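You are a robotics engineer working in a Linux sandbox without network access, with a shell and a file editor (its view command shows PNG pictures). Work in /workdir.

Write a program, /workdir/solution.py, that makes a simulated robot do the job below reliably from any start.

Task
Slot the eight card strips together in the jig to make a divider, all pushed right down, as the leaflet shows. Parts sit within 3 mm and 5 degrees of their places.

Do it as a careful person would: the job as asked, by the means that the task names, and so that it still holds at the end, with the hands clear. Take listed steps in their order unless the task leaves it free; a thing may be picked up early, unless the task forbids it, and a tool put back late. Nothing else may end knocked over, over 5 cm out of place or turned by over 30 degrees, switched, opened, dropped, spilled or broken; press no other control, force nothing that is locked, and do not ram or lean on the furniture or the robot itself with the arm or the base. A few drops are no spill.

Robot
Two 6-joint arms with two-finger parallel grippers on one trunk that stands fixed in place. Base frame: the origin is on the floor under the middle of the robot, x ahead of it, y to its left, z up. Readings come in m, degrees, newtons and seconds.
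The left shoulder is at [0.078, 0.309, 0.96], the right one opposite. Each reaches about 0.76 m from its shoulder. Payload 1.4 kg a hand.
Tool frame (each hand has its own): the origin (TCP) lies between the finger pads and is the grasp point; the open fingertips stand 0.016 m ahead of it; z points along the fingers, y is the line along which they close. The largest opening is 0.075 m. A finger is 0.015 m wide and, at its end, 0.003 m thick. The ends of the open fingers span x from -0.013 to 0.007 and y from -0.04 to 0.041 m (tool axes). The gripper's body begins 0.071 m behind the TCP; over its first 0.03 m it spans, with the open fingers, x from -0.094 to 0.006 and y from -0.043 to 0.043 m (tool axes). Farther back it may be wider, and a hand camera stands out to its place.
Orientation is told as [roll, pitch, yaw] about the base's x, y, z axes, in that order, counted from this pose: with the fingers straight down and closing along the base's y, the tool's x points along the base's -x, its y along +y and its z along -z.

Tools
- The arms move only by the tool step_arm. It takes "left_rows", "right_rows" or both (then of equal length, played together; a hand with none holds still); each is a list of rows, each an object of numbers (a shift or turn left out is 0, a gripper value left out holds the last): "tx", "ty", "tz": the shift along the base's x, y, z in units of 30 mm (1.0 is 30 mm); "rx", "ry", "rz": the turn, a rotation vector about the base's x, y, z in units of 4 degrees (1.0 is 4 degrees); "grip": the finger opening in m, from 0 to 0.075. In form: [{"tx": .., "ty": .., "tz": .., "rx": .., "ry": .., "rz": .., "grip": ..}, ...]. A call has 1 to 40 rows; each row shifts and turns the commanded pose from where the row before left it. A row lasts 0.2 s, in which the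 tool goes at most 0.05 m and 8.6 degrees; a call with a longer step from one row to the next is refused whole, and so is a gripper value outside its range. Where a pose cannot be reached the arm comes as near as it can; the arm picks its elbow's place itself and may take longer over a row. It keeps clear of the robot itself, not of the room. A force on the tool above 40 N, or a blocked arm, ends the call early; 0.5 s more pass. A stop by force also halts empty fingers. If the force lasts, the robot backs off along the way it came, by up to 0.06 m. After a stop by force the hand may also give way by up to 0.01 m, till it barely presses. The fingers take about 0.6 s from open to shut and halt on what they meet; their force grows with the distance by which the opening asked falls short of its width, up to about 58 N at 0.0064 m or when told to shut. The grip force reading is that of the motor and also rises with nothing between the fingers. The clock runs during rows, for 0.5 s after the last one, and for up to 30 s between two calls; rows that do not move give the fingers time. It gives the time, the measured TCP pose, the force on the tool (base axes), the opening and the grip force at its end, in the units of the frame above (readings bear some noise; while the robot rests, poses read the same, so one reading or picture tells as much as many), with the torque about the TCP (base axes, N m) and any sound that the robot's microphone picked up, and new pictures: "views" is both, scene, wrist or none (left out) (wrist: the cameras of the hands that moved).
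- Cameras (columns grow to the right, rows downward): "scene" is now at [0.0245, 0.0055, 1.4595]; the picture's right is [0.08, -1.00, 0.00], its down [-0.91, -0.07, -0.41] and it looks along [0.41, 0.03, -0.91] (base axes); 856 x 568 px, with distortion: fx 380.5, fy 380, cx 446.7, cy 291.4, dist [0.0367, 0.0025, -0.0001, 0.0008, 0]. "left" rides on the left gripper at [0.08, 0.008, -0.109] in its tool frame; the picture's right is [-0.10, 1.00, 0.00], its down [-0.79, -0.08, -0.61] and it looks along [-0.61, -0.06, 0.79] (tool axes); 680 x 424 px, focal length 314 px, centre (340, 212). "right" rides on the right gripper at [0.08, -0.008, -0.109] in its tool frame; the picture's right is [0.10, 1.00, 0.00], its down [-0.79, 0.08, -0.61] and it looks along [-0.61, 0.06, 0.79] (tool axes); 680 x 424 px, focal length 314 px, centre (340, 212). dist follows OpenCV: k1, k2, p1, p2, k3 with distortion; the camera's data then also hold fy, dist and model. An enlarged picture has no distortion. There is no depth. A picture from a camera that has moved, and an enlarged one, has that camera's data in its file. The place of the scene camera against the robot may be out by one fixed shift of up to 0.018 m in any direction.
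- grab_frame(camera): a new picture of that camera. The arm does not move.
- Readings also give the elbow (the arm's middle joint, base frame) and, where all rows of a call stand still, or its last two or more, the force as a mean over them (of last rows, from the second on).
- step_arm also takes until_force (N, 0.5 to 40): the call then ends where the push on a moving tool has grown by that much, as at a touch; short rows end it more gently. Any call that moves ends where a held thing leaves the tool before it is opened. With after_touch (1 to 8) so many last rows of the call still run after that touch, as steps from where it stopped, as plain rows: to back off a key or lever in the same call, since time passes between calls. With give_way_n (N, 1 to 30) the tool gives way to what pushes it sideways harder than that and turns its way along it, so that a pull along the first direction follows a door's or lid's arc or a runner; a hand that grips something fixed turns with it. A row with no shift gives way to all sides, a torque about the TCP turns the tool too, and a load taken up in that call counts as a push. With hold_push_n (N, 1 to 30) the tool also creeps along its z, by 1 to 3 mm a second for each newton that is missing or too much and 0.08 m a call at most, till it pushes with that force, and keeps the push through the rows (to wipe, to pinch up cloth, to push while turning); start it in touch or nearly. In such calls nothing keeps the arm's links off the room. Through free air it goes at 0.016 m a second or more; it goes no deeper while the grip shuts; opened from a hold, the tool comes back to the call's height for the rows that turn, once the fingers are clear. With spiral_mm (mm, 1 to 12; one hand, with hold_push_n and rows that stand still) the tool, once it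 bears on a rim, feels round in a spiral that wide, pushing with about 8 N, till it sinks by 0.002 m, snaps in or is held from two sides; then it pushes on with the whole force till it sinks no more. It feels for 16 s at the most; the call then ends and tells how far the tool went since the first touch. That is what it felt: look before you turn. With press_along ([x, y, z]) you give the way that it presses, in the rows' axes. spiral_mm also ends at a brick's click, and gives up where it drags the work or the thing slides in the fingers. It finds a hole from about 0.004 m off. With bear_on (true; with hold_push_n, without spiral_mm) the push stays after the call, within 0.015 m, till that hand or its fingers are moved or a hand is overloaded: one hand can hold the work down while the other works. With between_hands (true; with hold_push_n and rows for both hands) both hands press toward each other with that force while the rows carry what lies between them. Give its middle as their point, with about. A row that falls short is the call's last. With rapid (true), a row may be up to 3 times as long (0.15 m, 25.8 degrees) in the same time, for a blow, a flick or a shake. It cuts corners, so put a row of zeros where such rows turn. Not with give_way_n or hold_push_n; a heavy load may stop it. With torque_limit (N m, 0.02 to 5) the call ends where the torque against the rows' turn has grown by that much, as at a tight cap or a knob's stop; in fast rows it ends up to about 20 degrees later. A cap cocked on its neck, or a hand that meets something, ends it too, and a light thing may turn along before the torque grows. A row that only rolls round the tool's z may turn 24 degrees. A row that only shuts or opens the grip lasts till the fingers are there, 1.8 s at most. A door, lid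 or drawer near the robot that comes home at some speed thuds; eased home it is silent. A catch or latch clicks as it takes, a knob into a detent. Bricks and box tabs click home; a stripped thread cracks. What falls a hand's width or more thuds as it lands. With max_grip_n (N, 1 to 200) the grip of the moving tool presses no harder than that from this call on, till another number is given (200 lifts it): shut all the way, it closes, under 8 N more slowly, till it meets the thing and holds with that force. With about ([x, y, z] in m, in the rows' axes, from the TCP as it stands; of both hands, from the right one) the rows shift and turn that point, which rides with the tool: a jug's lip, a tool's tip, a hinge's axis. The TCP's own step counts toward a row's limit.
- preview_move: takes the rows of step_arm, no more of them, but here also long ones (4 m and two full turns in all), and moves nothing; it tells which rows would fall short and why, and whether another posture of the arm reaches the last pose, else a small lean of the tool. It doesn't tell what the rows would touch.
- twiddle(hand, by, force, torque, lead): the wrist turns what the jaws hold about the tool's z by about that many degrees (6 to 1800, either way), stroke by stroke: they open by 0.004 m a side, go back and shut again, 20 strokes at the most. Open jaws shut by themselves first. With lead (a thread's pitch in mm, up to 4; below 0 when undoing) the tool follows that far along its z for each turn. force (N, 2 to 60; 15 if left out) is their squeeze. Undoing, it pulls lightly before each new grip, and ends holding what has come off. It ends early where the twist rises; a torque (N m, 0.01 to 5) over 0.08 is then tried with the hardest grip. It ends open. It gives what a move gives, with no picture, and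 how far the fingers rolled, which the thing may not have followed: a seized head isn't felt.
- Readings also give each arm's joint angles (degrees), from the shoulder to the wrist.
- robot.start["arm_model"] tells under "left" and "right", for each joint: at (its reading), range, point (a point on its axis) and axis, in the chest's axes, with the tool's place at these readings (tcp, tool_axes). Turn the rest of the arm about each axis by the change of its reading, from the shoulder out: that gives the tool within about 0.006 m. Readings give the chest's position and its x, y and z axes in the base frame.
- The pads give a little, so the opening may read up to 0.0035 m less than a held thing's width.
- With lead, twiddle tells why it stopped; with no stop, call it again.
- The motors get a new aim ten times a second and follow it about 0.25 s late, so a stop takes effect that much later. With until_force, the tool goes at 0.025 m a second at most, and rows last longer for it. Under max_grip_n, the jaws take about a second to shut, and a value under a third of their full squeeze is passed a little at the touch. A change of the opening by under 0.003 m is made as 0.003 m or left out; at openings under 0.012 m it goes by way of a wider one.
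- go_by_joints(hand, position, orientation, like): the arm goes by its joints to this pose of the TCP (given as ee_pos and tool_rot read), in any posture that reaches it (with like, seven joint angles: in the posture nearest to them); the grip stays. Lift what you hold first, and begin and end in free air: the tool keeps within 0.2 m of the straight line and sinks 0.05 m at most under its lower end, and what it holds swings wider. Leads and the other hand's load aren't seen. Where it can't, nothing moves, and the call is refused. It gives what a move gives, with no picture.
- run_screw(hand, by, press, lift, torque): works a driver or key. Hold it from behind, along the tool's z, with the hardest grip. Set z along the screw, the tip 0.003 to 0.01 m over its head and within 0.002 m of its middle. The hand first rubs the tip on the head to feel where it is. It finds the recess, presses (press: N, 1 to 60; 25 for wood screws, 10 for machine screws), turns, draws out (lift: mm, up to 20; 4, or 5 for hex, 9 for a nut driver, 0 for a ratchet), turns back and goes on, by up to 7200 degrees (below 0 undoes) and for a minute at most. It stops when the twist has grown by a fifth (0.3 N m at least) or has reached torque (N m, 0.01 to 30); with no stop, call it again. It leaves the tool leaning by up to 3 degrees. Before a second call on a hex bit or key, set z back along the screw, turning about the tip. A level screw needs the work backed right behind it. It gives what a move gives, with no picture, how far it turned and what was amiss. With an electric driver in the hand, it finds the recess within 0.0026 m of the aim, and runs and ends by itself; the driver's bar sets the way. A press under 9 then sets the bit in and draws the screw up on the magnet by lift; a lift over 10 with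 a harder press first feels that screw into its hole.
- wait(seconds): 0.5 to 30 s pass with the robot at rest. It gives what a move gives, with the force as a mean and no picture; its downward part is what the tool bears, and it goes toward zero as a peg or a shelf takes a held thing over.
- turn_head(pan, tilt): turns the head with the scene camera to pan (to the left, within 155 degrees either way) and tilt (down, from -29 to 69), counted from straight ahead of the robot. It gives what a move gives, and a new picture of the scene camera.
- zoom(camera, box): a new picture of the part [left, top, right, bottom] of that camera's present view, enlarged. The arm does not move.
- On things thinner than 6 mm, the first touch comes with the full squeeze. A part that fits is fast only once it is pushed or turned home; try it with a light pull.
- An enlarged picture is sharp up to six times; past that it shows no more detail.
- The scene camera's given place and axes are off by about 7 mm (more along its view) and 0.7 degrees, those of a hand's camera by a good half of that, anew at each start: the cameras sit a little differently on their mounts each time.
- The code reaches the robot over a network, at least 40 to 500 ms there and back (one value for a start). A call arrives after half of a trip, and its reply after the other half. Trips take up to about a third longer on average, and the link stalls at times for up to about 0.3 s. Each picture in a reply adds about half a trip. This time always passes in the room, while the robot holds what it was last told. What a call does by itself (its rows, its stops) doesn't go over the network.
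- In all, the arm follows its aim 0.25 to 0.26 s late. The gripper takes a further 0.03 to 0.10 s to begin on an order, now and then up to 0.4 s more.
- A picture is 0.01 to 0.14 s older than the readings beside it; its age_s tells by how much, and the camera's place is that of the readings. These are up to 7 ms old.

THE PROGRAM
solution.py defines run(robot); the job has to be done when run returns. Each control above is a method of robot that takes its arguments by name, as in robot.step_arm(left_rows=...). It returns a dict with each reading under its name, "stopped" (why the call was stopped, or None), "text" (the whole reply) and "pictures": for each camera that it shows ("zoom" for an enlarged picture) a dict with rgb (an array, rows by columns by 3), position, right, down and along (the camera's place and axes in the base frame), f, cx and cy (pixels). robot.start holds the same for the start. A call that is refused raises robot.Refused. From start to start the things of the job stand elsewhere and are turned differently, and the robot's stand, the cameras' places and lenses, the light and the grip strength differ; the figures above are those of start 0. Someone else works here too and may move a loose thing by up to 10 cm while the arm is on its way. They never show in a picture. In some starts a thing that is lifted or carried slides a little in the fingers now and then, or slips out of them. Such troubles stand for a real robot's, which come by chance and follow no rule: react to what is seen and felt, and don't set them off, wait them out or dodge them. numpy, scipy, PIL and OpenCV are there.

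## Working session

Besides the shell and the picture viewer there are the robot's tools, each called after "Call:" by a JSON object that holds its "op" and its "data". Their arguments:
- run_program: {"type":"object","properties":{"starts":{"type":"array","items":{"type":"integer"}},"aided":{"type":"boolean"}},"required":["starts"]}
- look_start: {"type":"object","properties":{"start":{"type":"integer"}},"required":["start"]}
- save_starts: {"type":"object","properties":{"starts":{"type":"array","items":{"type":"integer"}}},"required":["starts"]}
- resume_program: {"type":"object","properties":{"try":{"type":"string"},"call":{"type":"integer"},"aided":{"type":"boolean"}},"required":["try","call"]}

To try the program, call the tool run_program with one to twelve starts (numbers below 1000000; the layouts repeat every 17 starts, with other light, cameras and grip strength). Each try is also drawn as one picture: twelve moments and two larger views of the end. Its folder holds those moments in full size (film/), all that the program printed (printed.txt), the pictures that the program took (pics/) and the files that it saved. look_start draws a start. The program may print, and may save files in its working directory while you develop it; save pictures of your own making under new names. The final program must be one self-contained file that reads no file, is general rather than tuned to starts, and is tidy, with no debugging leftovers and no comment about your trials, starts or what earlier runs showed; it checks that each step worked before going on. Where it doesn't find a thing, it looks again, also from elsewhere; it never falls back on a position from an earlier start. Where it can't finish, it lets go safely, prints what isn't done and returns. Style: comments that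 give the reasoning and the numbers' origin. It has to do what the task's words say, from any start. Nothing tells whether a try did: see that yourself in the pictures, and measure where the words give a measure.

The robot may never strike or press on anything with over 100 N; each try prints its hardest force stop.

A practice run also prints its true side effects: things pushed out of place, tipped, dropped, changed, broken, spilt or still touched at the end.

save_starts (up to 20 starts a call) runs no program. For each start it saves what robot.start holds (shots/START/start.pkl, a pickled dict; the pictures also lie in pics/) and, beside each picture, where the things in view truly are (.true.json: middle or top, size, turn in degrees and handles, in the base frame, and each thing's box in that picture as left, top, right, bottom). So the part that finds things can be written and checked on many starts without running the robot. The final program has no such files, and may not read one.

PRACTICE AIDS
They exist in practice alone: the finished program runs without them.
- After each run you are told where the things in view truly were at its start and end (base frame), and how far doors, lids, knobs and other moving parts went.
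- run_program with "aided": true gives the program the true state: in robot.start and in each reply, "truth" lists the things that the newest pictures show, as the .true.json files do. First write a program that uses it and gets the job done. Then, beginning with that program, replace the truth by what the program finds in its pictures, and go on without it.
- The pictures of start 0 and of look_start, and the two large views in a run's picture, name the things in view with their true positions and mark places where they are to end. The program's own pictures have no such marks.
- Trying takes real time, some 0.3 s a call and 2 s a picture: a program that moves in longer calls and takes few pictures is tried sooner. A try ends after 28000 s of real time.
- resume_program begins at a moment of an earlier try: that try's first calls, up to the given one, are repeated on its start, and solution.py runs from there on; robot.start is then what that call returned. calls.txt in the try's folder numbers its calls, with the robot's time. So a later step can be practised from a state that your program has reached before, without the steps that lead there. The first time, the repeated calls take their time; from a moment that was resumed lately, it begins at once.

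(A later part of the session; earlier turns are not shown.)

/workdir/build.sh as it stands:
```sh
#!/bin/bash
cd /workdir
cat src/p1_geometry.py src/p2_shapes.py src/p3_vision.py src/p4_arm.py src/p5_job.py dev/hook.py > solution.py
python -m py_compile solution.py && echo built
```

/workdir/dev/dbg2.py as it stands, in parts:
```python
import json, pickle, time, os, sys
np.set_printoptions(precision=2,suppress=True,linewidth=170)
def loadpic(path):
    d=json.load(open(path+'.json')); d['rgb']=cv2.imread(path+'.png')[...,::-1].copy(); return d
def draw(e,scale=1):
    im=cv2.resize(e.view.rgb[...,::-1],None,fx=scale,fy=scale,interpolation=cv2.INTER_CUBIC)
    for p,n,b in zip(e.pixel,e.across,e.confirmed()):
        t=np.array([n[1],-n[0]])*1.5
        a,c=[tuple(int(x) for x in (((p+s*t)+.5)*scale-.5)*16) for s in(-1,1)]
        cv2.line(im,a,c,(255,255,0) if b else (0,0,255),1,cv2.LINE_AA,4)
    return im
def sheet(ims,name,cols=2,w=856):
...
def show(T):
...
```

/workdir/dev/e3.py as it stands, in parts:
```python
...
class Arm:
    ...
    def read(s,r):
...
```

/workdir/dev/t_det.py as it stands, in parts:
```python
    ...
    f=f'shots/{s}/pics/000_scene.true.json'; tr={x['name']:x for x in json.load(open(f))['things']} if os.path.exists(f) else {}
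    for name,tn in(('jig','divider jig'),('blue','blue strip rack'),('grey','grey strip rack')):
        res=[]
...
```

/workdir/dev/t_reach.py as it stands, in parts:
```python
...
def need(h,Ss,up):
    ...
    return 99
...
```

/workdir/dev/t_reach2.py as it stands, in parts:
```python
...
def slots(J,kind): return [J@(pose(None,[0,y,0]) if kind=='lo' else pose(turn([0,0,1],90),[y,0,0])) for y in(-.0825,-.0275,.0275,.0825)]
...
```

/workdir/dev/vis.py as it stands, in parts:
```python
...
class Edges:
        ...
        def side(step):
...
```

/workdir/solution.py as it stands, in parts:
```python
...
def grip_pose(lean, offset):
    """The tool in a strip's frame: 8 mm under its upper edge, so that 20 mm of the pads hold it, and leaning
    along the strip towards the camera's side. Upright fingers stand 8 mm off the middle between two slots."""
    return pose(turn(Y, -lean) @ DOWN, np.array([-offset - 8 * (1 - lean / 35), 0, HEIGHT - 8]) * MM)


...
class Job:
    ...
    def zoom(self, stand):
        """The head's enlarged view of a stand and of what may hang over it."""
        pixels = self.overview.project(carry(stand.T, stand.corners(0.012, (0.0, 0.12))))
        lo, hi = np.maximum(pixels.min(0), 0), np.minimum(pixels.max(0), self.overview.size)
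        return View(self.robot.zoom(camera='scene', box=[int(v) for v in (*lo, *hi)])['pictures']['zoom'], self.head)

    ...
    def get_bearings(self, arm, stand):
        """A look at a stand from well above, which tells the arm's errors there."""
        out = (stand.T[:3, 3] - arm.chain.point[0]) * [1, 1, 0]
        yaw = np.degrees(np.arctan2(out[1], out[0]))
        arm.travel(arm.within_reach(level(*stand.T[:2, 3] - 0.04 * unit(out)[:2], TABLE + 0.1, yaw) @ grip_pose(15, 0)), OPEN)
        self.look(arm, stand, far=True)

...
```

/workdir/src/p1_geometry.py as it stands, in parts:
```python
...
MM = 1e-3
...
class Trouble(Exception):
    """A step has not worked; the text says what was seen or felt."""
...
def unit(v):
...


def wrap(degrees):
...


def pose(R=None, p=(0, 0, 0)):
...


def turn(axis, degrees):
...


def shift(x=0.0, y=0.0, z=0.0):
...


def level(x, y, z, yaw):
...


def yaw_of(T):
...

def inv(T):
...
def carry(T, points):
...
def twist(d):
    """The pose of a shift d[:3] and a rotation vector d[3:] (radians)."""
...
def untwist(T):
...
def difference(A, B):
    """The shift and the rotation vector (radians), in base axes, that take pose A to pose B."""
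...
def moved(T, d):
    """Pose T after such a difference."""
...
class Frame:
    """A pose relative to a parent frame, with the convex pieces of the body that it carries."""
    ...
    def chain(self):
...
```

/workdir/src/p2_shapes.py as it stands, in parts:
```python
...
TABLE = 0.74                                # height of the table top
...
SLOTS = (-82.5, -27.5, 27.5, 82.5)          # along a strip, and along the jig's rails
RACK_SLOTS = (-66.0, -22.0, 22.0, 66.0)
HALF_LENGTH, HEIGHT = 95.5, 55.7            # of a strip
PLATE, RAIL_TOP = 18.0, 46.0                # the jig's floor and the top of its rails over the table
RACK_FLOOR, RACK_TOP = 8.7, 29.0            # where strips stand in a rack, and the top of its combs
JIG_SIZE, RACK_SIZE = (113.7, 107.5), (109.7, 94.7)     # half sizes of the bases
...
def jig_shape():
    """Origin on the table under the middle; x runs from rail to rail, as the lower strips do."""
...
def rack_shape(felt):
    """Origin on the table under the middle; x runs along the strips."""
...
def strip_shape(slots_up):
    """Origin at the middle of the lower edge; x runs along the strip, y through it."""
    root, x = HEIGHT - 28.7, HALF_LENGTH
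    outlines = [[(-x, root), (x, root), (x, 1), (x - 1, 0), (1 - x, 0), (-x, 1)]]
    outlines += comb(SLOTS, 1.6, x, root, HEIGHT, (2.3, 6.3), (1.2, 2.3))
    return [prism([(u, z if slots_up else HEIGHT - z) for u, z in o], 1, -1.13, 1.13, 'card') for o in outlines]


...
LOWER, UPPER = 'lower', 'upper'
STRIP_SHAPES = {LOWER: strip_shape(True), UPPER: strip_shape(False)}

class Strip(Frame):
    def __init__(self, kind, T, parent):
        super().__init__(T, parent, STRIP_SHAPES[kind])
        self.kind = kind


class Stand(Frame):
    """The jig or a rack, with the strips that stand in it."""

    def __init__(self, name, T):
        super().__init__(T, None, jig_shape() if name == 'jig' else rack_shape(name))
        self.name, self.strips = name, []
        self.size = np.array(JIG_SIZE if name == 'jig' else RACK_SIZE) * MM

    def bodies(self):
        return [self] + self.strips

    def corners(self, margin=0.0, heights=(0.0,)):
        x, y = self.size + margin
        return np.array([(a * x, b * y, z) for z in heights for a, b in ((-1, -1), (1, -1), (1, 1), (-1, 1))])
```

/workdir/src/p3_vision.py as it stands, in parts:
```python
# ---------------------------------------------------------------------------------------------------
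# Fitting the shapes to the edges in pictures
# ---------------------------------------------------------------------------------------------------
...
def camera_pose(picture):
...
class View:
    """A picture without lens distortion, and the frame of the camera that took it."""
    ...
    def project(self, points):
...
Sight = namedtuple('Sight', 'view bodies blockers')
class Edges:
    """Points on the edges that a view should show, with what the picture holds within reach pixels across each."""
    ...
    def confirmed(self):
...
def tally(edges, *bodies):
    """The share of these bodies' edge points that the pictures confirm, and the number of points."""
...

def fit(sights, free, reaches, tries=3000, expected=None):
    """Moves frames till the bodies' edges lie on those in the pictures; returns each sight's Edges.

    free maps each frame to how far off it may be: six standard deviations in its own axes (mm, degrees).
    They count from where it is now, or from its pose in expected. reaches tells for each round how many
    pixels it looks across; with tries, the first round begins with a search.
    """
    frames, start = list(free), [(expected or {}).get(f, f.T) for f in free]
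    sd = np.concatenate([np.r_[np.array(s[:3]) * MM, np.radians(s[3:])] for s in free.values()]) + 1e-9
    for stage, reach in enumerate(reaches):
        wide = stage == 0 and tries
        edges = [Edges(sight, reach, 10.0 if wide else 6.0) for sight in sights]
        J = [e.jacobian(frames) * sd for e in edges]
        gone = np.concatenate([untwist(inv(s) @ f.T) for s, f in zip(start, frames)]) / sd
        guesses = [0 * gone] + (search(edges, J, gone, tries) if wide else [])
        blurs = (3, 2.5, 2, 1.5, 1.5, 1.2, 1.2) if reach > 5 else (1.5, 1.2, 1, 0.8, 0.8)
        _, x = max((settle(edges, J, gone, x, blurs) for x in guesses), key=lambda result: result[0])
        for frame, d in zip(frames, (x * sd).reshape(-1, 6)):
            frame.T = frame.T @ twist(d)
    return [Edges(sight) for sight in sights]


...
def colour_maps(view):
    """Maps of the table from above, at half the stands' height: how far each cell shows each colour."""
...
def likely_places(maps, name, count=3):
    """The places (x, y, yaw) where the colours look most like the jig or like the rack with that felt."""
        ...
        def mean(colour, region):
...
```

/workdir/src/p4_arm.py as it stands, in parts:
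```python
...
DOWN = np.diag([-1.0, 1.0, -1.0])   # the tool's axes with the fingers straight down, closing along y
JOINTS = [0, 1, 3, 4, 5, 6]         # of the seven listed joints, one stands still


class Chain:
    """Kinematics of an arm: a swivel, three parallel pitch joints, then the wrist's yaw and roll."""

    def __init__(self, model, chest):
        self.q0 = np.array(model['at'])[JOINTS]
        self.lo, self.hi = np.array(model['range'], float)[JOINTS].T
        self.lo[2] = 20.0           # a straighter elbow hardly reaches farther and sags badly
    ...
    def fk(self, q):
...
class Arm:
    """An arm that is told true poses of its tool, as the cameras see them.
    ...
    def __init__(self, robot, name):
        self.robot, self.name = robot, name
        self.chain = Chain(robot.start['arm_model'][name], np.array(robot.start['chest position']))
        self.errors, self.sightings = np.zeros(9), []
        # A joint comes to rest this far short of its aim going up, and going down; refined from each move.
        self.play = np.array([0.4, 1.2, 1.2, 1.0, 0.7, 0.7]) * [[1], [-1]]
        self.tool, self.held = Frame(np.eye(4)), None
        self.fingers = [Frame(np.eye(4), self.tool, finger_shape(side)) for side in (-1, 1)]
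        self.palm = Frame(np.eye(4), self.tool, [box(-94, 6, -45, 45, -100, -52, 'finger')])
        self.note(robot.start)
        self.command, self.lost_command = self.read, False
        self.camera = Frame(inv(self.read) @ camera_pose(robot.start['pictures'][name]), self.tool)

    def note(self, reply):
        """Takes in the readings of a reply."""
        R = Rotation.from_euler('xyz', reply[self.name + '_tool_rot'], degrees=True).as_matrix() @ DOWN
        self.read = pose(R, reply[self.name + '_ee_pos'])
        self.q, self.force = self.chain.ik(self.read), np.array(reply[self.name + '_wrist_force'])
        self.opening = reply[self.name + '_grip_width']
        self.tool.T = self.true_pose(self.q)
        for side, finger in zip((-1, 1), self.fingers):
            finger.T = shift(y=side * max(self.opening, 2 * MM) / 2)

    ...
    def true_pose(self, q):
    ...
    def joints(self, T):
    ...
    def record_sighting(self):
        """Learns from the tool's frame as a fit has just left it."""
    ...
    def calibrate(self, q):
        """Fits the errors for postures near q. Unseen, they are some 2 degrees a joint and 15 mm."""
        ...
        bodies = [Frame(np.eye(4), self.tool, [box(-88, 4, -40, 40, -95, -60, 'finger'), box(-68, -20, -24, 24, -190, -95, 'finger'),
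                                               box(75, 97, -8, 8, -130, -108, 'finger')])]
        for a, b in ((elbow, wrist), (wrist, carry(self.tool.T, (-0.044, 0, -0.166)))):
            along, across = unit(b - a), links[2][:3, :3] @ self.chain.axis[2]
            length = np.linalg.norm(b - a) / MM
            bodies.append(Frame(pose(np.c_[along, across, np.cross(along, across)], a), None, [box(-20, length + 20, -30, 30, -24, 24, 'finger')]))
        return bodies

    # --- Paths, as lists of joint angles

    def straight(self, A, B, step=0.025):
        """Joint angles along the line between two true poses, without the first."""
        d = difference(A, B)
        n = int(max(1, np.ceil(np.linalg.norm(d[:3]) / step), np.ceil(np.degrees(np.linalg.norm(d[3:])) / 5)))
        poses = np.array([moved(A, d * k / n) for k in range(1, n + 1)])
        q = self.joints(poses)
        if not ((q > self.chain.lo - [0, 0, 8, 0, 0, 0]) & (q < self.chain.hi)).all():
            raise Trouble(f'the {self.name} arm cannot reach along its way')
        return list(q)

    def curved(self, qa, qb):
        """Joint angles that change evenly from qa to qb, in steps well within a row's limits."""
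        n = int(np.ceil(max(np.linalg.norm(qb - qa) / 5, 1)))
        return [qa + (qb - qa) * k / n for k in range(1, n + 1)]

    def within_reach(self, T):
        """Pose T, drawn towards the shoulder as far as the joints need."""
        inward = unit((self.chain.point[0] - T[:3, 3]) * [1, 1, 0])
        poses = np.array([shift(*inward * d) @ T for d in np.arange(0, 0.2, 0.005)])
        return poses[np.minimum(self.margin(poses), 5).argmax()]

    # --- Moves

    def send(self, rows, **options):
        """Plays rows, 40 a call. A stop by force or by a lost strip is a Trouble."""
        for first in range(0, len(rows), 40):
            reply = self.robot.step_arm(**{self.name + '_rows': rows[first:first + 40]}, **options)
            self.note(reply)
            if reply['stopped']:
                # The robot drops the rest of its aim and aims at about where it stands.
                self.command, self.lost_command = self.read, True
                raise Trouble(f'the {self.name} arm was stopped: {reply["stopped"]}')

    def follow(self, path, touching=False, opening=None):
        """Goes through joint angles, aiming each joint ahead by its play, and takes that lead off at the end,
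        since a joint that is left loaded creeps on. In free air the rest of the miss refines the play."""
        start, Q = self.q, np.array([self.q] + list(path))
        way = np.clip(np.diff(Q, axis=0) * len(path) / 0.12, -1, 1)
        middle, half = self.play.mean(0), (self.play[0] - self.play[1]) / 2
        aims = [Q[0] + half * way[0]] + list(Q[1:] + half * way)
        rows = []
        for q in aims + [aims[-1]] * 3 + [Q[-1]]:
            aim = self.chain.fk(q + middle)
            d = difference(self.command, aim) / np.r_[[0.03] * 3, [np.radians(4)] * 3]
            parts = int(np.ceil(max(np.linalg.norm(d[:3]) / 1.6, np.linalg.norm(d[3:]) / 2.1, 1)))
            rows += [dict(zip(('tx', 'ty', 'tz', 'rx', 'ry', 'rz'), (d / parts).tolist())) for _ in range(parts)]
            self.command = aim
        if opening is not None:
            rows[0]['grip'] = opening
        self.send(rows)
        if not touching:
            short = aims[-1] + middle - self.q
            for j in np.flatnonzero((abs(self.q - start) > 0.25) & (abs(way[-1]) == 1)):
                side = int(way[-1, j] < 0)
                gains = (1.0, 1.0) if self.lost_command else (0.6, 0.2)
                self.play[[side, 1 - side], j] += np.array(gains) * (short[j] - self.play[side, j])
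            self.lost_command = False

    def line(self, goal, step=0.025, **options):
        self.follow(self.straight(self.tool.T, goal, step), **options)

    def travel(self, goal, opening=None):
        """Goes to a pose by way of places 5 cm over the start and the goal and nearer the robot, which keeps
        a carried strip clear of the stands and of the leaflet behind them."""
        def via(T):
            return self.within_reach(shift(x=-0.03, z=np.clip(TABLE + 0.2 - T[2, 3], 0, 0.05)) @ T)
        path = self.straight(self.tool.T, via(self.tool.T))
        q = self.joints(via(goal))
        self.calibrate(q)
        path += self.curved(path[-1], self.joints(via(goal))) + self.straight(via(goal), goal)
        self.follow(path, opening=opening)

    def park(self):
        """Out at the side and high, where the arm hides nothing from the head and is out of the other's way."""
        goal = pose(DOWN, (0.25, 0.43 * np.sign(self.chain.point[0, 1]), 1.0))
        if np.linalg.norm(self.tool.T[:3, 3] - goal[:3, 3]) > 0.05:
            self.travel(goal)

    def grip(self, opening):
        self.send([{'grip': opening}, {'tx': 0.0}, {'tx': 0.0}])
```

```bash
cd /workdir; cp -r src src_v1; python - <<'EOF'
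import re
p='src/p4_arm.py'; s=open(p).read()
s=s.replace('''JOINTS = [0, 1, 3, 4, 5, 6]         # of the seven listed joints, one stands still
''','''JOINTS = [0, 1, 3, 4, 5, 6]         # of the seven listed joints, one stands still
# Friction holds each joint till its aim is about this many degrees off: up to a centimetre at the tool.
PLAY = np.array([0.45, 1.3, 1.0, 0.85, 0.7, 0.75])
# Swinging the aims to and fro by about the play hardly moves a joint that is right, and draws a wrong one
# in, to about 1 mm at the tool. The signs are those with which the joints go down together.
SWING = np.array([0.48, 1.5, -1.15, 0.95, 0.75, 0.8])
FULL_SWING, FADING_SWING = [1.1, 1.1, -1.1, -1.1], [0.95, 0.95, -0.8, -0.8, 0.0]
CLEAR = TABLE + 0.095               # 2 cm over the strips that stand in the jig
''')
s=s.replace('''        # A joint comes to rest this far short of its aim going up, and going down; refined from each move.
        self.play = np.array([0.4, 1.2, 1.2, 1.0, 0.7, 0.7]) * [[1], [-1]]
''','')
s=s.replace('''        self.command, self.lost_command = self.read, False
''','''        self.aim, self.command, self.adrift = self.q, self.read, False
''')
s=s.replace('def note(self, reply)','def take_in(self, reply)').replace('self.note(','self.take_in(').replace('''        """Takes in the readings of a reply."""\n''','')
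i=s.index('    # --- Paths, as lists of joint angles')
s=s[:i]+'''    # --- Paths, as lists of joint angles

    def straight(self, A, B, step=0.025):
        """Joint angles along the line between two true poses, without the first."""
        d = difference(A, B)
        n = int(max(1, np.ceil(np.linalg.norm(d[:3]) / step), np.ceil(np.degrees(np.linalg.norm(d[3:])) * 0.005 / step)))
        q = self.joints(np.array([moved(A, d * k / n) for k in range(1, n + 1)]))
        if not ((q > self.chain.lo - [0, 0, 10, 0, 0, 0]) & (q < self.chain.hi)).all():
            raise Trouble(f'the {self.name} arm cannot reach along its way')
        return list(q)

    def curved(self, qa, qb):
        """Joint angles that change evenly from qa to qb, raised at the shoulder where the load would hang low."""
        n = int(np.ceil(max(np.linalg.norm(qb - qa) / 5, 1)))
        path = []
        for k in range(1, n + 1):
            q = qa + (qb - qa) * k / n
            while k < n and self.lowest(self.true_pose(q)) < CLEAR + 0.01:
                q[1] -= 0.3
            path.append(q)
        return path

    def lowest(self, T):
        """The height of the fingertips at tool pose T, or of the lower corners of a held strip."""
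        return (ends(T @ self.held.T) if self.held else carry(T, [(0, 0, 0.018)]))[:, 2].min()

    def within_reach(self, T):
        """Pose T, drawn towards the shoulder as far as the joints need."""
        inward = unit((self.chain.point[0] - T[:3, 3]) * [1, 1, 0])
        poses = np.array([shift(*inward * d) @ T for d in np.arange(0, 0.2, 0.005)])
        return poses[np.minimum(self.margin(poses), 3).argmax()]

    # --- Moves

    def send(self, rows):
        """Plays rows, 40 a call. A stop by force or by a lost strip is a Trouble."""
        for first in range(0, len(rows), 40):
            reply = self.robot.step_arm(**{self.name + '_rows': rows[first:first + 40]})
            self.take_in(reply)
            if reply['stopped']:
                # The robot has dropped the rest of the rows, and aims at about where it stands.
                self.aim, self.command, self.adrift = self.q, self.read, True
                raise Trouble(f'the {self.name} arm was stopped: {reply["stopped"]}')

    def play(self, aims, opening=None):
        """Aims at these joint angles, a row for each, or more where the step is over a row's limits."""
        rows = []
        for q in aims:
            command = self.chain.fk(q)
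            d = difference(self.command, command) / np.r_[[0.03] * 3, [np.radians(4)] * 3]
            parts = int(np.ceil(max(np.linalg.norm(d[:3]) / 1.6, np.linalg.norm(d[3:]) / 2.1, 1)))
            rows += [dict(zip(('tx', 'ty', 'tz', 'rx', 'ry', 'rz'), (d / parts).tolist())) for _ in range(parts)]
            self.command, self.aim = command, q
        if opening is not None:
            rows[0]['grip'] = opening
        self.send(rows)

    def follow(self, path, opening=None):
        """Goes through joint angles to within a few mm: each joint is aimed ahead by its play, and that lead
        is taken off at the end, since a joint that is left loaded creeps on."""
        Q = np.array([self.q] + path)
        aims = list(Q[1:] + PLAY * np.clip(np.diff(Q, axis=0) * len(path) / 0.12, -1, 1))
        self.play(aims + [aims[-1]] * 2 + [Q[-1]], opening)

    def line(self, goal, step=0.025):
        self.follow(self.straight(self.true_pose(self.aim), goal, step))

    def creep(self, goal, step=2 * MM):
        """Goes slowly and straight to a pose, swinging the aims so that friction neither holds it off its
        line nor takes up a push."""
        path = self.straight(self.true_pose(self.aim), goal, step)
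        swings = FULL_SWING * int(np.ceil(len(path) / len(FULL_SWING))) + FADING_SWING
        path += [path[-1]] * (len(swings) - len(path))
        self.play([q + SWING * swing for q, swing in zip(path, swings)])

    def settle(self, goal, tolerance=1.2 * MM):
        """In free air: creeps to a pose till points a strip's end away from the tool are within tolerance
        sideways. What is still missed is put down, in part, to the robot's aim not being where it was thought."""
        for _ in range(4):
            self.creep(goal, 4 * MM)
            miss = difference(self.chain.fk(self.aim), self.read)
            gain = 1.0 if self.adrift else min(0.4, 1.5 * MM / np.linalg.norm(miss[:3]))
            self.command, self.adrift = moved(self.command, gain * miss), False
            if np.linalg.norm(miss[:2]) + abs(miss[5]) * HALF_LENGTH * MM < tolerance and abs(miss[2]) < 2.5 * MM:
                break
        note('settle', miss, _)

    def travel(self, goal, opening=None):
        """Goes to a pose by way of places over the start and the goal and 3 cm nearer the robot, which keeps
        a carried strip clear of the stands and of the leaflet behind them."""
        def via(T):
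            return self.within_reach(shift(x=-0.03, z=max(CLEAR + 0.015 - self.lowest(T), 0)) @ T)
        here = self.tool.T
        path = self.straight(here, via(here))
        self.calibrate(self.joints(via(goal)))
        path += self.curved(path[-1], self.joints(via(goal))) + self.straight(via(goal), goal)
        self.follow(path, opening)
        if self.adrift:
            self.settle(goal, 3 * MM)

    def park(self):
        """Out at the side and high, where the arm hides nothing from the head and is out of the other's way."""
        goal = pose(DOWN, (0.25, 0.43 * np.sign(self.chain.point[0, 1]), 1.0))
        if np.linalg.norm(self.tool.T[:3, 3] - goal[:3, 3]) > 0.05:
            self.travel(goal)

    def grip(self, opening):
        self.send([{'grip': opening}, {'tx': 0.0}])
'''
open(p,'w').write(s)

p='src/p2_shapes.py'; s=open(p).read()
i=s.index('class Strip(Frame):')
s=s[:i]+'''class Strip(Frame):
    def __init__(self, kind, T, parent):
        super().__init__(T, parent, STRIP_SHAPES[kind])
        self.kind = kind


def ends(T):
    """The lower corners of a strip at pose T."""
    return carry(T, [(-HALF_LENGTH * MM, 0, 0), (HALF_LENGTH * MM, 0, 0)])


class Seat:
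    """A place for a strip in a stand, and the strip that is in it.

    gates are the heights (mm) over the seat at which a strip that is off its line meets something.
    """

    def __init__(self, stand, kind, T, gates):
        self.stand, self.kind, self.T, self.gates, self.strip = stand, kind, T, gates, None

    def world(self):
        return self.stand.T @ self.T

    def fill(self):
        self.strip = Strip(self.kind, self.T, self.stand)

    def miss(self, strip):
        """How far the lower corners of a strip are from their places: along, across and up."""
        corners = ends(inv(self.world()) @ strip.world())
        return corners[corners[:, 0].argsort()] - ends(np.eye(4))


class Stand(Frame):
    """The jig, or the rack with felt of that colour. The blue one holds the strips with their slots up."""

    def __init__(self, name, T):
        super().__init__(T, None, jig_shape() if name == 'jig' else rack_shape(name))
        self.name, self.size = name, np.array(JIG_SIZE if name == 'jig' else RACK_SIZE) * MM
        if name == 'jig':
            self.seats = [Seat(self, LOWER, level(0, s * MM, PLATE * MM, 0), [RAIL_TOP - PLATE]) for s in SLOTS]
            self.seats += [Seat(self, UPPER, level(s * MM, 0, PLATE * MM, 90), [HEIGHT, HEIGHT - SLOT_DEPTH]) for s in SLOTS]
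        else:
            kind = LOWER if name == 'blue' else UPPER
            self.seats = [Seat(self, kind, shift(0, s * MM, RACK_FLOOR * MM), [RACK_TOP - RACK_FLOOR]) for s in RACK_SLOTS]

    def filled(self):
        return [seat for seat in self.seats if seat.strip]

    def bodies(self):
        return [self] + [seat.strip for seat in self.filled()]

    def corners(self, margin=0.0, heights=(0.0,)):
        x, y = self.size + margin
        return np.array([(a * x, b * y, z) for z in heights for a, b in ((-1, -1), (1, -1), (1, 1), (-1, 1))])
'''
s=s.replace('''HALF_LENGTH, HEIGHT = 95.5, 55.7            # of a strip''','''HALF_LENGTH, HEIGHT, SLOT_DEPTH = 95.5, 55.7, 28.7      # of a strip''').replace('root, x = HEIGHT - 28.7, HALF_LENGTH','root, x = HEIGHT - SLOT_DEPTH, HALF_LENGTH')
open(p,'w').write(s)

p='src/p3_vision.py'; s=open(p).read()
s=s.replace('''def fit(sights, free, reaches''','''def outline_share(edges, stand):
    """The confirmed share of the worse pair of sides of a stand's base. Unlike its rows of slots, these
    don't match when the stand has moved by a slot."""
    points, hits = abs(carry(inv(stand.T), edges.points)), edges.confirmed()
    sides = [points[:, k] > stand.size[k] - MM for k in (0, 1)]
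    return min((hits[side].sum() + 1) / (side.sum() + 2) for side in sides)


def fit(sights, free, reaches''')
s=s.replace('settle(edges, J, gone','refine(edges, J, gone')
open(p,'w').write(s)
EOF
cat > src/p5_job.py <<'EOF'


# ---------------------------------------------------------------------------------------------------
# Choosing grips
# ---------------------------------------------------------------------------------------------------

ENDS = np.array([np.eye(4), level(0, 0, 0, 180)])   # strips and stands look the same turned end for end
OPEN = 0.04         # the fingers fit between a rack's strips, 44 mm apart, and round a rail of the jig


def grip_pose(lean, offset):
    """The tool in a strip's frame: 8 mm under its upper edge, so that 20 mm of the pads hold it, and leaning
    along the strip towards the camera's side. Upright fingers stand 8 mm off the middle between two slots."""
    return pose(turn(Y, -lean) @ DOWN, np.array([-offset - 8 * (1 - lean / 35), 0, HEIGHT - 8]) * MM)


# Leaning lengthens the reach; past 45 degrees the camera would come down on the strips. A grip between the
# outer slots lengthens it too, but pushes the strip in lopsidedly.
GRIPS = np.array([grip_pose(lean, offset) for lean, offset in product(range(0, 46, 5), (0, 55))])
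GRIP_COSTS = np.array([(lean / 25) ** 2 + offset / 25 for lean, offset in product(range(0, 46, 5), (0, 55))])


def strain(arm, tools, rise):
    """How awkward tool poses (..., 4, 4) are, there and lifted by rise (mm): infinite at a joint's end."""
    margin = np.minimum(arm.margin(tools), arm.margin(shift(z=rise * MM) @ tools))
    roll = np.nan_to_num(arm.joints(tools)[..., 5])
    return np.where(margin < 1.5, np.inf, (np.maximum(10 - margin, 0) / 4) ** 2 + 0.3 * (roll / 90) ** 2)


def grip_strains(arm, places, rise):
    """For strips at places (..., 4, 4): the strain from either end with each grip (..., 2, grips)."""
    return strain(arm, places[..., None, None, :, :] @ ENDS[:, None] @ GRIPS, rise)


def transfer_costs(arm, sources, seat, jig_poses):
    """The cost (..., source, end, grip) of bringing a strip from each source to a seat, for jig poses (..., 4, 4)."""
    taking = grip_strains(arm, np.array([s.world() for s in sources]), 35)
    putting = grip_strains(arm, jig_poses @ seat.T, seat.gates[0] + 10).min(-2)
    return taking + putting[..., None, None, :] + GRIP_COSTS


def cheapest(costs):
    index = np.unravel_index(costs.argmin(), costs.shape)
    return (costs[index], *index)


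def overlap(A, B):
    """Whether two convex outlines on the table overlap."""
    return cv2.intersectConvexConvex(A[:, :2].astype(np.float32), B[:, :2].astype(np.float32))[0] > 0


# ---------------------------------------------------------------------------------------------------
# Keeping track of where things are
# ---------------------------------------------------------------------------------------------------

# How far off things may be: standard deviations in their own axes (mm, degrees).
STAND_DOUBT = (4, 4, 0, 0, 0, 1.5)
SEATED_DOUBT = (1.5, 0.5, 1.5, 1, 0.7, 0.3)
HELD_DOUBT, SLID_DOUBT = (0.7, 0.4, 0.7, 0.6, 0.5, 0.4), (6, 0.4, 6, 0.6, 6, 0.4)
# The tool's, with the pixels to search: after a short move, at another stand, and when it was never seen.
TOOL_DOUBTS = [((1.5, 1.5, 1.5, 0.4, 0.4, 0.4), 20), ((6, 6, 6, 1.5, 1.5, 1.5), 50), ((14, 14, 14, 3, 3, 3), 90)]


class Table:
    """The jig and the racks, with their strips, in the frame of the head's camera once that is set level."""

    def __init__(self, robot):
        self.robot, self.stands = robot, {}
        self.head = self.overview = None

    def zoom(self, stand):
        """The head's enlarged view of a stand and of what may hang over it."""
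        pixels = self.overview.project(carry(stand.T, stand.corners(0.012, (0.0, 0.12))))
        lo, hi = np.maximum(pixels.min(0), 0), np.minimum(pixels.max(0), self.overview.size)
        if (hi - lo).min() < 40:
            raise Trouble(f'the {stand.name} stand is out of view')
        return View(self.robot.zoom(camera='scene', box=[int(v) for v in (*lo, *hi)])['pictures']['zoom'], self.head)

    def survey(self):
        """Finds the stands and which seats hold strips. The arms must be parked."""
        if self.head is None:
            picture = self.robot.turn_head(pan=0, tilt=58)['pictures']['scene']
            self.head, level_head = Frame(camera_pose(picture)), True
        else:
            picture, level_head = self.robot.grab_frame(camera='scene')['pictures']['scene'], False
        self.overview = View(picture, self.head)
        maps = colour_maps(self.overview)
        sights = [self.find(name, maps, level_head) for name in ('jig', 'blue', 'grey')]
        if level_head:
            self.set_level(sights)
        for sight in sights:
            self.census(sight.bodies[0], sight.view)
        note('survey', [Edges(Sight(s.view, s.bodies[0].bodies(), ())) for s in sights], self)

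    def find(self, name, maps, tilted):
        """Finds a stand where it was or where the colours suggest it; returns its enlarged sight."""
        stand = self.stands.get(name)
        places = [level(x, y, TABLE, yaw + quarter) for x, y, yaw in likely_places(maps, name, 2) for quarter in (0, 90)]
        if stand:
            # Of the two ways round that look alike, the one nearer to how it stood keeps its seats' order.
            places = [stand.T] + [T @ ENDS[int(T[:2, 0] @ stand.T[:2, 0] < 0)] for T in places]
        else:
            stand = Stand(name, np.eye(4))
            for seat in stand.seats if name != 'jig' else ():
                seat.fill()
        others = [s for s in self.stands.values() if s is not stand]
        results, last = [], stand.T
        for rank, place in enumerate(places):
            stand.T = place
            edges = fit([Sight(self.overview, stand.bodies(), ())], {stand: (15, 15, 10 * tilted, 0.3 * tilted, 0.3 * tilted, 6)}, (20, 8, 4))
            results.append((tally(edges, *stand.bodies())[0] * outline_share(edges[0], stand) - 0.03 * rank, stand.T))
        for _, stand.T in sorted(results, key=lambda result: -result[0])[:3]:
            sight = Sight(self.zoom(stand), stand.bodies(), ())
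            edges = fit([sight], {stand: (3, 3, 8 * tilted, 0.7 * tilted, 0.7 * tilted, 1)}, (20, 8, 4))
            note('find', name, [round(r[0], 2) for r in results], tally(edges, stand), outline_share(edges[0], stand))
            if tally(edges, stand)[0] > 0.45 and outline_share(edges[0], stand) > 0.5:
                self.stands[name] = stand
                return sight
        stand.T = last
        raise Trouble(f'the {name} stand was not found')

    def set_level(self, sights):
        """The stands' fitted feet span the table's plane; the head's camera is put right by that."""
        feet = np.vstack([carry(s.T, s.corners()) for s in self.stands.values()])
        middle = feet.mean(0)
        normal = np.linalg.svd(feet - middle)[2][2]
        righting = shift(*middle[:2], TABLE) @ twist(np.r_[0, 0, 0, np.cross(normal * np.sign(normal[2]), Z)]) @ shift(*-middle)
        self.head.T = righting @ self.head.T
        for stand in self.stands.values():
            stand.T = on_table(righting @ stand.T)
        fit(sights, {self.head: (3, 3, 3, 0.3, 0.3, 0.3), **{s: (3, 3, 0, 0, 0, 0.5) for s in self.stands.values()}}, (12, 8, 4), 0)

    def census(self, stand, view):
        """Tries a strip in each seat in turn, and keeps those that the picture confirms."""
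        shares = []
        for seat in stand.seats:
            seat.fill()
            edges = fit([Sight(view, stand.bodies(), ())], {seat.strip: SEATED_DOUBT}, (6, 4), 0)
            shares.append('%.2f' % tally(edges, seat.strip)[0])
            if tally(edges, seat.strip)[0] < 0.45:
                seat.strip = None
        note('census', stand.name, shares)

    def look(self, arm, stand, loose=(), far=False):
        """Finds a stand in the head's view, the tool against it in the hand's view, and a held strip in both."""
        picture = self.robot.grab_frame(camera=arm.name)['pictures'][arm.name]
        hand, head = View(picture, arm.camera), self.zoom(stand)
        note('before', self, arm, stand, loose, far)
        before = (arm.tool.T, stand.T, arm.held.T if arm.held else None)
        carried = arm.fingers + ([arm.held] if arm.held else [])
        others = [s for s in self.stands.values() if s is not stand]
        free = {stand: STAND_DOUBT, arm.tool: None, **{strip: SEATED_DOUBT for strip in loose}}
        if not arm.sightings:
            fit([Sight(hand, arm.fingers, [arm.palm])], {arm.camera: (3, 3, 3, 0.4, 0.4, 0.4)}, (24, 8, 4))
        if len(arm.sightings) < 4:
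            free[arm.camera] = (1, 1, 1, 0.2, 0.2, 0.2)
        if arm.held:
            free[arm.held] = HELD_DOUBT
        expected = {frame: frame.T for frame in free}

        edges = fit([Sight(head, stand.bodies(), carried + arm.outline() + others)], {stand: STAND_DOUBT}, (30, 8))
        if outline_share(edges[0], stand) < 0.4:
            note('lost', edges, stand)
            stand.T = expected[stand]
            raise Trouble(f'the {stand.name} stand is not where it was')
        for free[arm.tool], reach in TOOL_DOUBTS[int(far) if arm.sightings else 2:]:
            edges = fit([Sight(hand, stand.bodies(), carried + [arm.palm] + others)], {arm.tool: free[arm.tool]}, (reach, 12, 4))
            if tally(edges, *stand.bodies())[0] > 0.45:
                break
            note('lost', edges, stand)
            arm.tool.T = expected[arm.tool]
        else:
            raise Trouble(f'the {arm.name} hand does not see the {stand.name} stand')

        bodies = stand.bodies() + carried
        sights = [Sight(hand, bodies, [arm.palm] + others), Sight(head, bodies, arm.outline() + others)]
        edges = fit(sights, free, (10, 6, 4), 0, expected)
        if arm.held and self.has_slid(arm.held, sights, edges):
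            free[arm.held] = SLID_DOUBT
            edges = fit(sights, free, (6, 4), 0, expected)
        note('look', edges, arm, stand, before, loose)
        arm.record_sighting()
        return edges

    @staticmethod
    def has_slid(strip, sights, edges):
        """Searches widely for a held strip, and moves it if another pose fits clearly better. A slight gain
        doesn't count, since a slot's one side fits its other nearly as well."""
        steady, hits = strip.T, np.prod(tally(edges, strip))
        alone = [Sight(s.view, [strip], s.blockers + [b for b in s.bodies if b is not strip]) for s in sights]
        found = np.prod(tally(fit(alone, {strip: SLID_DOUBT}, (50, 10, 4)), strip))
        note('slid?', hits, found, inv(steady) @ strip.T)
        if found > 1.2 * hits + 8:
            return True
        strip.T = steady
        return False


def on_table(T):
    return level(*T[:2, 3], TABLE, yaw_of(T))


# ---------------------------------------------------------------------------------------------------
# The job
# ---------------------------------------------------------------------------------------------------

class Job:
    def __init__(self, robot):
        self.table = Table(robot)
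        self.arms = [Arm(robot, 'left'), Arm(robot, 'right')]
        self.drawn = np.zeros(3)    # how far the robot itself has moved the jig: x, y, yaw

    @property
    def jig(self):
        return self.table.stands['jig']

    def rack(self, kind):
        return self.table.stands['blue' if kind == LOWER else 'grey']

    def arm(self, kind):
        """Each rack is emptied by the arm on its side."""
        other = UPPER if kind == LOWER else LOWER
        return self.arms[int(self.rack(kind).T[1, 3] < self.rack(other).T[1, 3])]

    def empty_seats(self, kind):
        """The jig's empty seats of a kind, in a row from the end that is farther from the shoulder."""
        seats = [seat for seat in self.jig.seats if seat.kind == kind]
        far = [np.linalg.norm((seat.world()[:3, 3] - self.arm(kind).chain.point[0])[:2]) for seat in seats]
        turned = far[0] < far[-1] if bool(seats[0].strip) == bool(seats[-1].strip) else bool(seats[-1].strip)
        return [seat for seat in (seats[::-1] if turned else seats) if not seat.strip]

    def make_room(self, arm):
        for other in self.arms:
            if other is not arm:
                other.park()

    def get_bearings(self, arm, stand):
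        """A look at a stand from well above, which tells the arm's errors there."""
        self.make_room(arm)
        out = (stand.T[:3, 3] - arm.chain.point[0]) * [1, 1, 0]
        yaw = np.degrees(np.arctan2(out[1], out[0]))
        arm.travel(arm.within_reach(level(*stand.T[:2, 3] - 0.04 * unit(out)[:2], TABLE + 0.1, yaw) @ grip_pose(15, 0)), OPEN)
        self.table.look(arm, stand, far=True)

    # --- Taking hold and letting go

    def grasp(self, arm, stand, handle, grip, width):
        """Shuts the fingers on a strip or a rail of a stand; handle is its frame, grip the tool's pose in that."""
        def goal(rise):
            return shift(z=rise) @ handle.world() @ grip

        def look(far=False):
            loose = [handle] if handle.shape else []
            edges = self.table.look(arm, stand, loose, far)
            if loose and tally(edges, handle)[0] < 0.35:
                raise Trouble(f'a strip is not where it was in the {stand.name} stand')
        self.make_room(arm)
        arm.travel(arm.within_reach(goal(CLEAR - arm.lowest(goal(0)))), OPEN)
        look(far=True)
        arm.line(goal(0.012), 0.012)
        for _ in range(3):
            arm.settle(goal(0), 1.5 * MM)
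            look()
            if np.linalg.norm(difference(arm.tool.T, goal(0))[:3]) < 2.5 * MM:
                break
        arm.grip(0.0)
        note('gripped', arm)
        # The pads give, so the opening reads a millimetre or two less than what is held.
        if not max(width - 4 * MM, 0.4 * MM) < arm.opening < width + 2 * MM:
            raise Trouble(f'the {arm.name} fingers shut to {arm.opening / MM:.1f} mm on something {width / MM:.1f} mm thick')

    def let_go(self, arm):
        """Takes the load off, so that the arm doesn't spring, then opens the fingers and rises clear."""
        if np.linalg.norm(difference(arm.chain.fk(arm.aim), arm.read)[:3]) > 4 * MM:
            arm.creep(arm.tool.T, 6 * MM)
        arm.held = None
        arm.grip(min(arm.opening + 0.02, 0.045))
        arm.line(arm.within_reach(shift(z=0.035) @ arm.tool.T), 0.012)

    def take(self, arm, seat, end, grip):
        """Grips the strip in a seat from that end, and takes it over into the hand's frame."""
        strip = seat.strip
        self.grasp(arm, seat.stand, strip, end @ grip, 2.3 * MM)
        # The pads draw the strip into their middle plane; in that plane it stays where it stood.
        d = untwist(inv(strip.world() @ end @ grip) @ arm.tool.T) * [1, 0, 1, 0, 1, 0]
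        seat.strip, arm.held = None, Strip(strip.kind, inv(grip @ twist(d)), arm.tool)

    def pick(self, arm, seat, end, grip):
        self.take(arm, seat, end, grip)
        arm.creep(shift(z=(seat.gates[0] + 10) * MM) @ arm.tool.T, 4 * MM)
        if arm.opening < 0.4 * MM:
            raise Trouble(f'the {arm.name} hand has lost its strip')

    # --- Putting a strip in

    def insert(self, arm, seat):
        """Puts the held strip into a seat and lets go, or raises Trouble with the strip still held."""
        self.make_room(arm)
        cost, end = cheapest(strain(arm, seat.world() @ ENDS @ inv(arm.held.T), seat.gates[0] + 7))
        if cost == np.inf:
            raise Trouble(f'the {arm.name} arm cannot reach the seat with this grip')

        def goal(rise):
            return shift(z=rise * MM) @ seat.world() @ ENDS[end] @ inv(arm.held.T)
        arm.travel(arm.within_reach(goal((CLEAR - seat.world()[2, 3]) / MM)))
        self.table.look(arm, seat.stand, far=True)
        for _ in range(4):
            self.line_up(arm, seat, goal)
            if self.lower(arm, seat, goal):
                break
            arm.creep(goal(seat.gates[0] + 7), 4 * MM)
        else:
            raise Trouble(f'a strip does not go down in the {seat.stand.name} stand')
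        seat.fill()
        self.let_go(arm)
        edges = self.table.look(arm, seat.stand, [seat.strip])
        note('miss', seat.miss(seat.strip))
        if tally(edges, seat.strip)[0] < 0.35:
            raise Trouble(f'the strip is not in its seat in the {seat.stand.name} stand')

    def line_up(self, arm, seat, goal):
        """Holds the strip 7 mm over its slots, till a look confirms that it is well within their mouths."""
        for _ in range(3):
            arm.settle(goal(seat.gates[0] + 7))
            self.table.look(arm, seat.stand)
            miss = seat.miss(arm.held)
            note('miss', miss)
            if abs(miss[:, :2]).max() < 2.5 * MM and np.ptp(miss[:, 2]) < 4 * MM:
                break
        if abs(miss[:, :2]).max() > 1.2 * MM:
            arm.settle(goal(seat.gates[0] + 7))

    def lower(self, arm, seat, goal):
        """Lowers the strip 15 mm past each gate, which the soft arm turns into a few newtons if it is caught
        there, then pushes it home. Tells whether it has gone right down."""
        for gate in seat.gates:
            arm.creep(goal(gate - 15))
            note('down', gate - 15, seat.miss(arm.held), arm)
            if seat.miss(arm.held)[:, 2].max() > (gate - 10) * MM:
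                return False
        for push in (4, 14, 28):
            arm.creep(goal(-push), 4 * MM)
            note('down', -push, seat.miss(arm.held), arm)
            self.table.look(arm, seat.stand)
            note('miss', seat.miss(arm.held))
            if seat.miss(arm.held)[:, 2].max() < 1.8 * MM:
                return True
        return False

    # --- Drawing the jig within reach

    def worst_cost(self, kind, jig_poses):
        """The cost of the hardest of the seats of a kind that are still empty, for jig poses (..., 4, 4)."""
        sources = self.rack(kind).filled()
        costs = [transfer_costs(self.arm(kind), sources, seat, jig_poses).min((-1, -2, -3)) for seat in self.empty_seats(kind) if sources]
        return np.max(costs + [np.zeros(jig_poses.shape[:-2])], axis=0)

    def handles(self):
        """What the jig can be held by, and how thick that is: its rails, or the topmost strips in it."""
        seats = self.jig.filled()
        if seats:
            return [seat.strip for seat in seats if seat.kind == seats[-1].kind], 2.3 * MM
        return [Frame(level(side * 98.2 * MM, 0, (48 - HEIGHT) * MM, 90), self.jig) for side in (-1, 1)], 23.5 * MM

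    def bring_within_reach(self, kind):
        """Where a seat is hard to reach, draws the jig a little: at most 4 cm and 24 degrees from where it stood."""
        x, y, yaw = *self.jig.T[:2, 3], yaw_of(self.jig.T)
        places = [(r * np.cos(a), r * np.sin(a)) for r in (0.02, 0.04) for a in np.radians(range(0, 360, 20))] + [(0, 0)]
        moves = np.array([(*p, angle) for p in places for angle in range(-24, 25, 6)]) - self.drawn
        moves = np.array([np.zeros(3)] + [m for m in moves if self.way_is_free(m)])
        poses = np.array([level(x + dx, y + dy, TABLE, yaw + angle) for dx, dy, angle in moves])
        effort = moves.any(1) * (1.2 + np.linalg.norm(moves / (0.1, 0.1, 60), axis=1))
        costs = self.worst_cost(kind, poses) + effort
        if kind == LOWER:
            costs += np.minimum(self.worst_cost(UPPER, poses), 6)
        note('reach', kind, costs[0], costs.min(), moves[costs.argmin()])
        for best in np.argsort(costs):
            if best == 0 or costs[best] == np.inf or self.draw_jig(poses[best]):
                return

    def way_is_free(self, move):
        """Whether the jig keeps clear of the racks on this move, and comes no nearer to the leaflet behind it."""
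        now = carry(self.jig.T, self.jig.corners(0.004))
        for part in (0.5, 1.0):
            T = level(*self.jig.T[:2, 3] + part * move[:2], TABLE, yaw_of(self.jig.T) + part * move[2])
            outline = carry(T, self.jig.corners(0.004))
            racks = (carry(rack.T, rack.corners(0.004)) for rack in map(self.rack, (LOWER, UPPER)))
            if outline[:, 0].max() > now[:, 0].max() + 0.003 or any(overlap(outline, rack) for rack in racks):
                return False
        return True

    def draw_jig(self, target):
        """Slides the jig to a pose with a free hand; tells whether one can reach."""
        handles, width = self.handles()
        places = np.array([[T @ handle.T for handle in handles] for T in (self.jig.T, target)])
        arms = [arm for arm in self.arms if not arm.held]
        cost, a, h, end, grip = cheapest(np.array([grip_strains(arm, places, 35).max(0) for arm in arms]) + GRIP_COSTS)
        if cost == np.inf:
            return False
        arm, move = arms[a], target @ inv(self.jig.T)
        self.grasp(arm, self.jig, handles[h], ENDS[end] @ GRIPS[grip], width)
        start, hold = self.jig.T, inv(arm.tool.T) @ self.jig.T
        goal = move @ arm.tool.T
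        try:
            arm.creep(goal, 3 * MM)
            note('drawn', difference(arm.tool.T, goal), arm)
            # The soft arm trails by what it takes to slide the jig, about a centimetre.
            lag = np.clip(difference(arm.tool.T, goal) * [1, 1, 0, 0, 0, 1], *np.outer((-1, 1), (0.015, 0.015, 1, 1, 1, 0.08)))
            arm.creep(moved(goal, lag), 3 * MM)
            note('drawn', difference(arm.tool.T, goal), arm)
        finally:
            self.jig.T = on_table(arm.tool.T @ hold)
            self.drawn += np.r_[(self.jig.T - start)[:2, 3], wrap(yaw_of(self.jig.T) - yaw_of(start))]
        self.let_go(arm)
        self.table.look(arm, self.jig)
        return True

    # --- The whole

    def fill(self, kind):
        arm = self.arm(kind)
        while self.empty_seats(kind):
            if not arm.held:
                sources = self.rack(kind).filled()
                if not sources:
                    raise Trouble(f'no {kind} strip is left in the rack')
                self.bring_within_reach(kind)
                cost, source, end, grip = cheapest(transfer_costs(arm, sources, self.empty_seats(kind)[0], self.jig.T))
                note('plan', kind, round(cost, 1), source, end, 'lean', grip // 2 * 5, 'offset', grip % 2)
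                if cost == np.inf:
                    raise Trouble(f'the {arm.name} arm cannot reach both the rack and the seat')
                self.pick(arm, sources[source], ENDS[end], GRIPS[grip])
            self.insert(arm, self.empty_seats(kind)[0])

    def back_off(self):
        """After a trouble: frees the hands of all but a strip that is still held, and lifts them clear."""
        for arm in self.arms:
            if arm.held and arm.opening < 0.4 * MM:
                arm.held = None
            rise = CLEAR - arm.lowest(arm.tool.T)
            if rise > 0.01:
                if arm.held:
                    arm.creep(arm.within_reach(shift(z=rise) @ arm.tool.T), 4 * MM)
                else:
                    self.let_go(arm)

    def survey(self):
        for arm in self.arms:
            arm.park()
        self.table.survey()

    def run(self):
        for _ in range(6):
            try:
                self.back_off()
                self.survey()
                for kind in (UPPER, LOWER):
                    if len(self.arm(kind).sightings) < 2:
                        self.get_bearings(self.arm(kind), self.jig)
                        self.get_bearings(self.arm(kind), self.rack(kind))
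                for kind in (LOWER, UPPER):
                    self.fill(kind)
                self.survey()
                note('final', [seat.miss(seat.strip)[:, 2] * 1e3 for seat in self.jig.filled()])
                return
            except Trouble as trouble:
                print(trouble)
                note('TROUBLE', trouble)


def run(robot):
    Job(robot).run()
EOF
cat > dev/hook.py <<'EOF'


# ---- development hooks
exec(open('/workdir/dev/dbg2.py').read())
os.makedirs('fits',exist_ok=True)
LOG=open('log.txt','w',buffering=1); T0=time.time(); NLOOK=[0]; CALLS=[0,0.]; TRUTH=[None]; STATES=[]
def say(*a): print('[%d %.0f]'%tuple(CALLS),*a,file=LOG)
def mm(a): return str(np.round(np.array(a)*1e3,1).tolist()).replace(' ','')
def true_strips():
    t=TRUTH[0] or []; jig=[x for x in t if x['name']=='divider jig']
    if not jig: return ''
    J=level(*jig[0]['centre'][:2],TABLE+PLATE*MM+HEIGHT*MM/2,jig[0]['yaw']); out=[]
    for x in t:
        if x['name']=='divider strip':
            p=carry(inv(J),x['centre'])*1e3
            seated=abs(p[2])<1.6 and abs(wrap(2*x['tilt']))<3
            if abs(p[:2]).max()<125 and not seated: out.append('(%.0f %.0f %.0f y%.0f t%.0f)'%(*p,wrap(2*(x['yaw']-jig[0]['yaw']))/2,x['tilt']))
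    return ' T '+''.join(out)
def note(what,*a):
    if what=='survey':
        edges,tb=a
        say('survey',' '.join('%s %s %.1f %.2f;'%(n,mm(s.T[:2,3]),yaw_of(s.T),tally(edges,*s.bodies())[0]) for n,s in tb.stands.items()))
        sheet([draw(e) for e in edges],'fits/survey%d.jpg'%CALLS[0],3,640)
    elif what=='before':
        tb,arm,stand,loose,far=a; NLOOK[0]+=1
        STATES.append(dict(n=NLOOK[0],call=CALLS[0],arm=arm.name,q=arm.q,errors=arm.errors,opening=arm.opening,camera=arm.camera.T,head=tb.head.T,stand=stand.name,far=far,nsight=len(arm.sightings),
            held=arm.held and (arm.held.kind,arm.held.T),loose=[i for i,s in enumerate(stand.seats) if s.strip in loose],truth=TRUTH[0],
            stands={n:(s.T,[t.strip and t.strip.T for t in s.seats]) for n,s in tb.stands.items()}))
    elif what=='look':
        edges,arm,stand,(Tt,Ts,Th),loose=a
        t=lambda *b:'/'.join('%.2f(%d)'%tally([e],*b) for e in edges)
        say('look',NLOOK[0],arm.name[0],stand.name,t(*stand.bodies()),'o%.2f'%outline_share(edges[1],stand),'dtool',show(difference(Tt,arm.tool.T)),'| ds',mm((stand.T-Ts)[:2,3]),'%.1f'%(yaw_of(stand.T)-yaw_of(Ts)),
            *(('| held',t(arm.held),show(inv(Th)@arm.held.T)) if arm.held else ()),*(('| loose',t(*loose)) if loose else ()),true_strips() if stand.name=='jig' else '')
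        STATES[-1].update(tool1=arm.tool.T,stand1=stand.T,held1=arm.held and arm.held.T,camera1=arm.camera.T)
        sheet([draw(e) for e in edges],'fits/%03d.jpg'%NLOOK[0],2,856)
    elif what=='lost':
        edges,stand=a; say('LOST',NLOOK[0],'%.2f(%d)'%tally(edges,*stand.bodies()),'o%.2f'%outline_share(edges[0],stand))
        sheet([draw(e) for e in edges],'fits/lost%03d.jpg'%NLOOK[0],1,856)
    elif what=='slid?': say('  slid?' if a[1]<=1.2*a[0]+8 else 'SLID','%.0f %.0f'%a[:2],show(a[2]))
    elif what=='settle': say('  settle',a[1]+1,show(a[0]))
    elif what=='gripped': say(what,a[0].opening,a[0].force,'err',a[0].errors[:6],mm(a[0].errors[6:]))
    elif what=='drawn': say(what,show(a[0]),a[1].force,a[1].opening)
    elif what=='miss': say('  miss',mm(a[0]))
    elif what=='down': say('  down %.0f'%a[0],mm(a[1]),a[2].force)
    else: say(what,*a)
class Spy:
    def __init__(s,r): s.r=r; s.start=r.start; s.Refused=r.Refused
    def __getattr__(s,n):
        def f(**k):
            out=getattr(s.r,n)(**k); CALLS[0]+=1; CALLS[1]=out.get('time',CALLS[1]) or CALLS[1]
            if out.get('truth'): TRUTH[0]=out['truth']
            if out.get('stopped') or 'out of reach' in out['text'] or 'sound' in out['text'] or 'hear' in out['text']: say('!!',n,[l for l in out['text'].split('\n') if not l.startswith(('left_','right_','chest','head','time','right joints','left joints'))])
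            return out
        return f
_run=run
def run(robot):
    try: _run(Spy(robot))
    finally:
        print('real %.0f s, cpu %.0f, calls %d, robot time %.0f'%(time.time()-T0,time.process_time(),*CALLS))
        pickle.dump((dict(arm_model=robot.start['arm_model']),STATES),open('states.pkl','wb'))
EOF
./build.sh
```

```text
built
```

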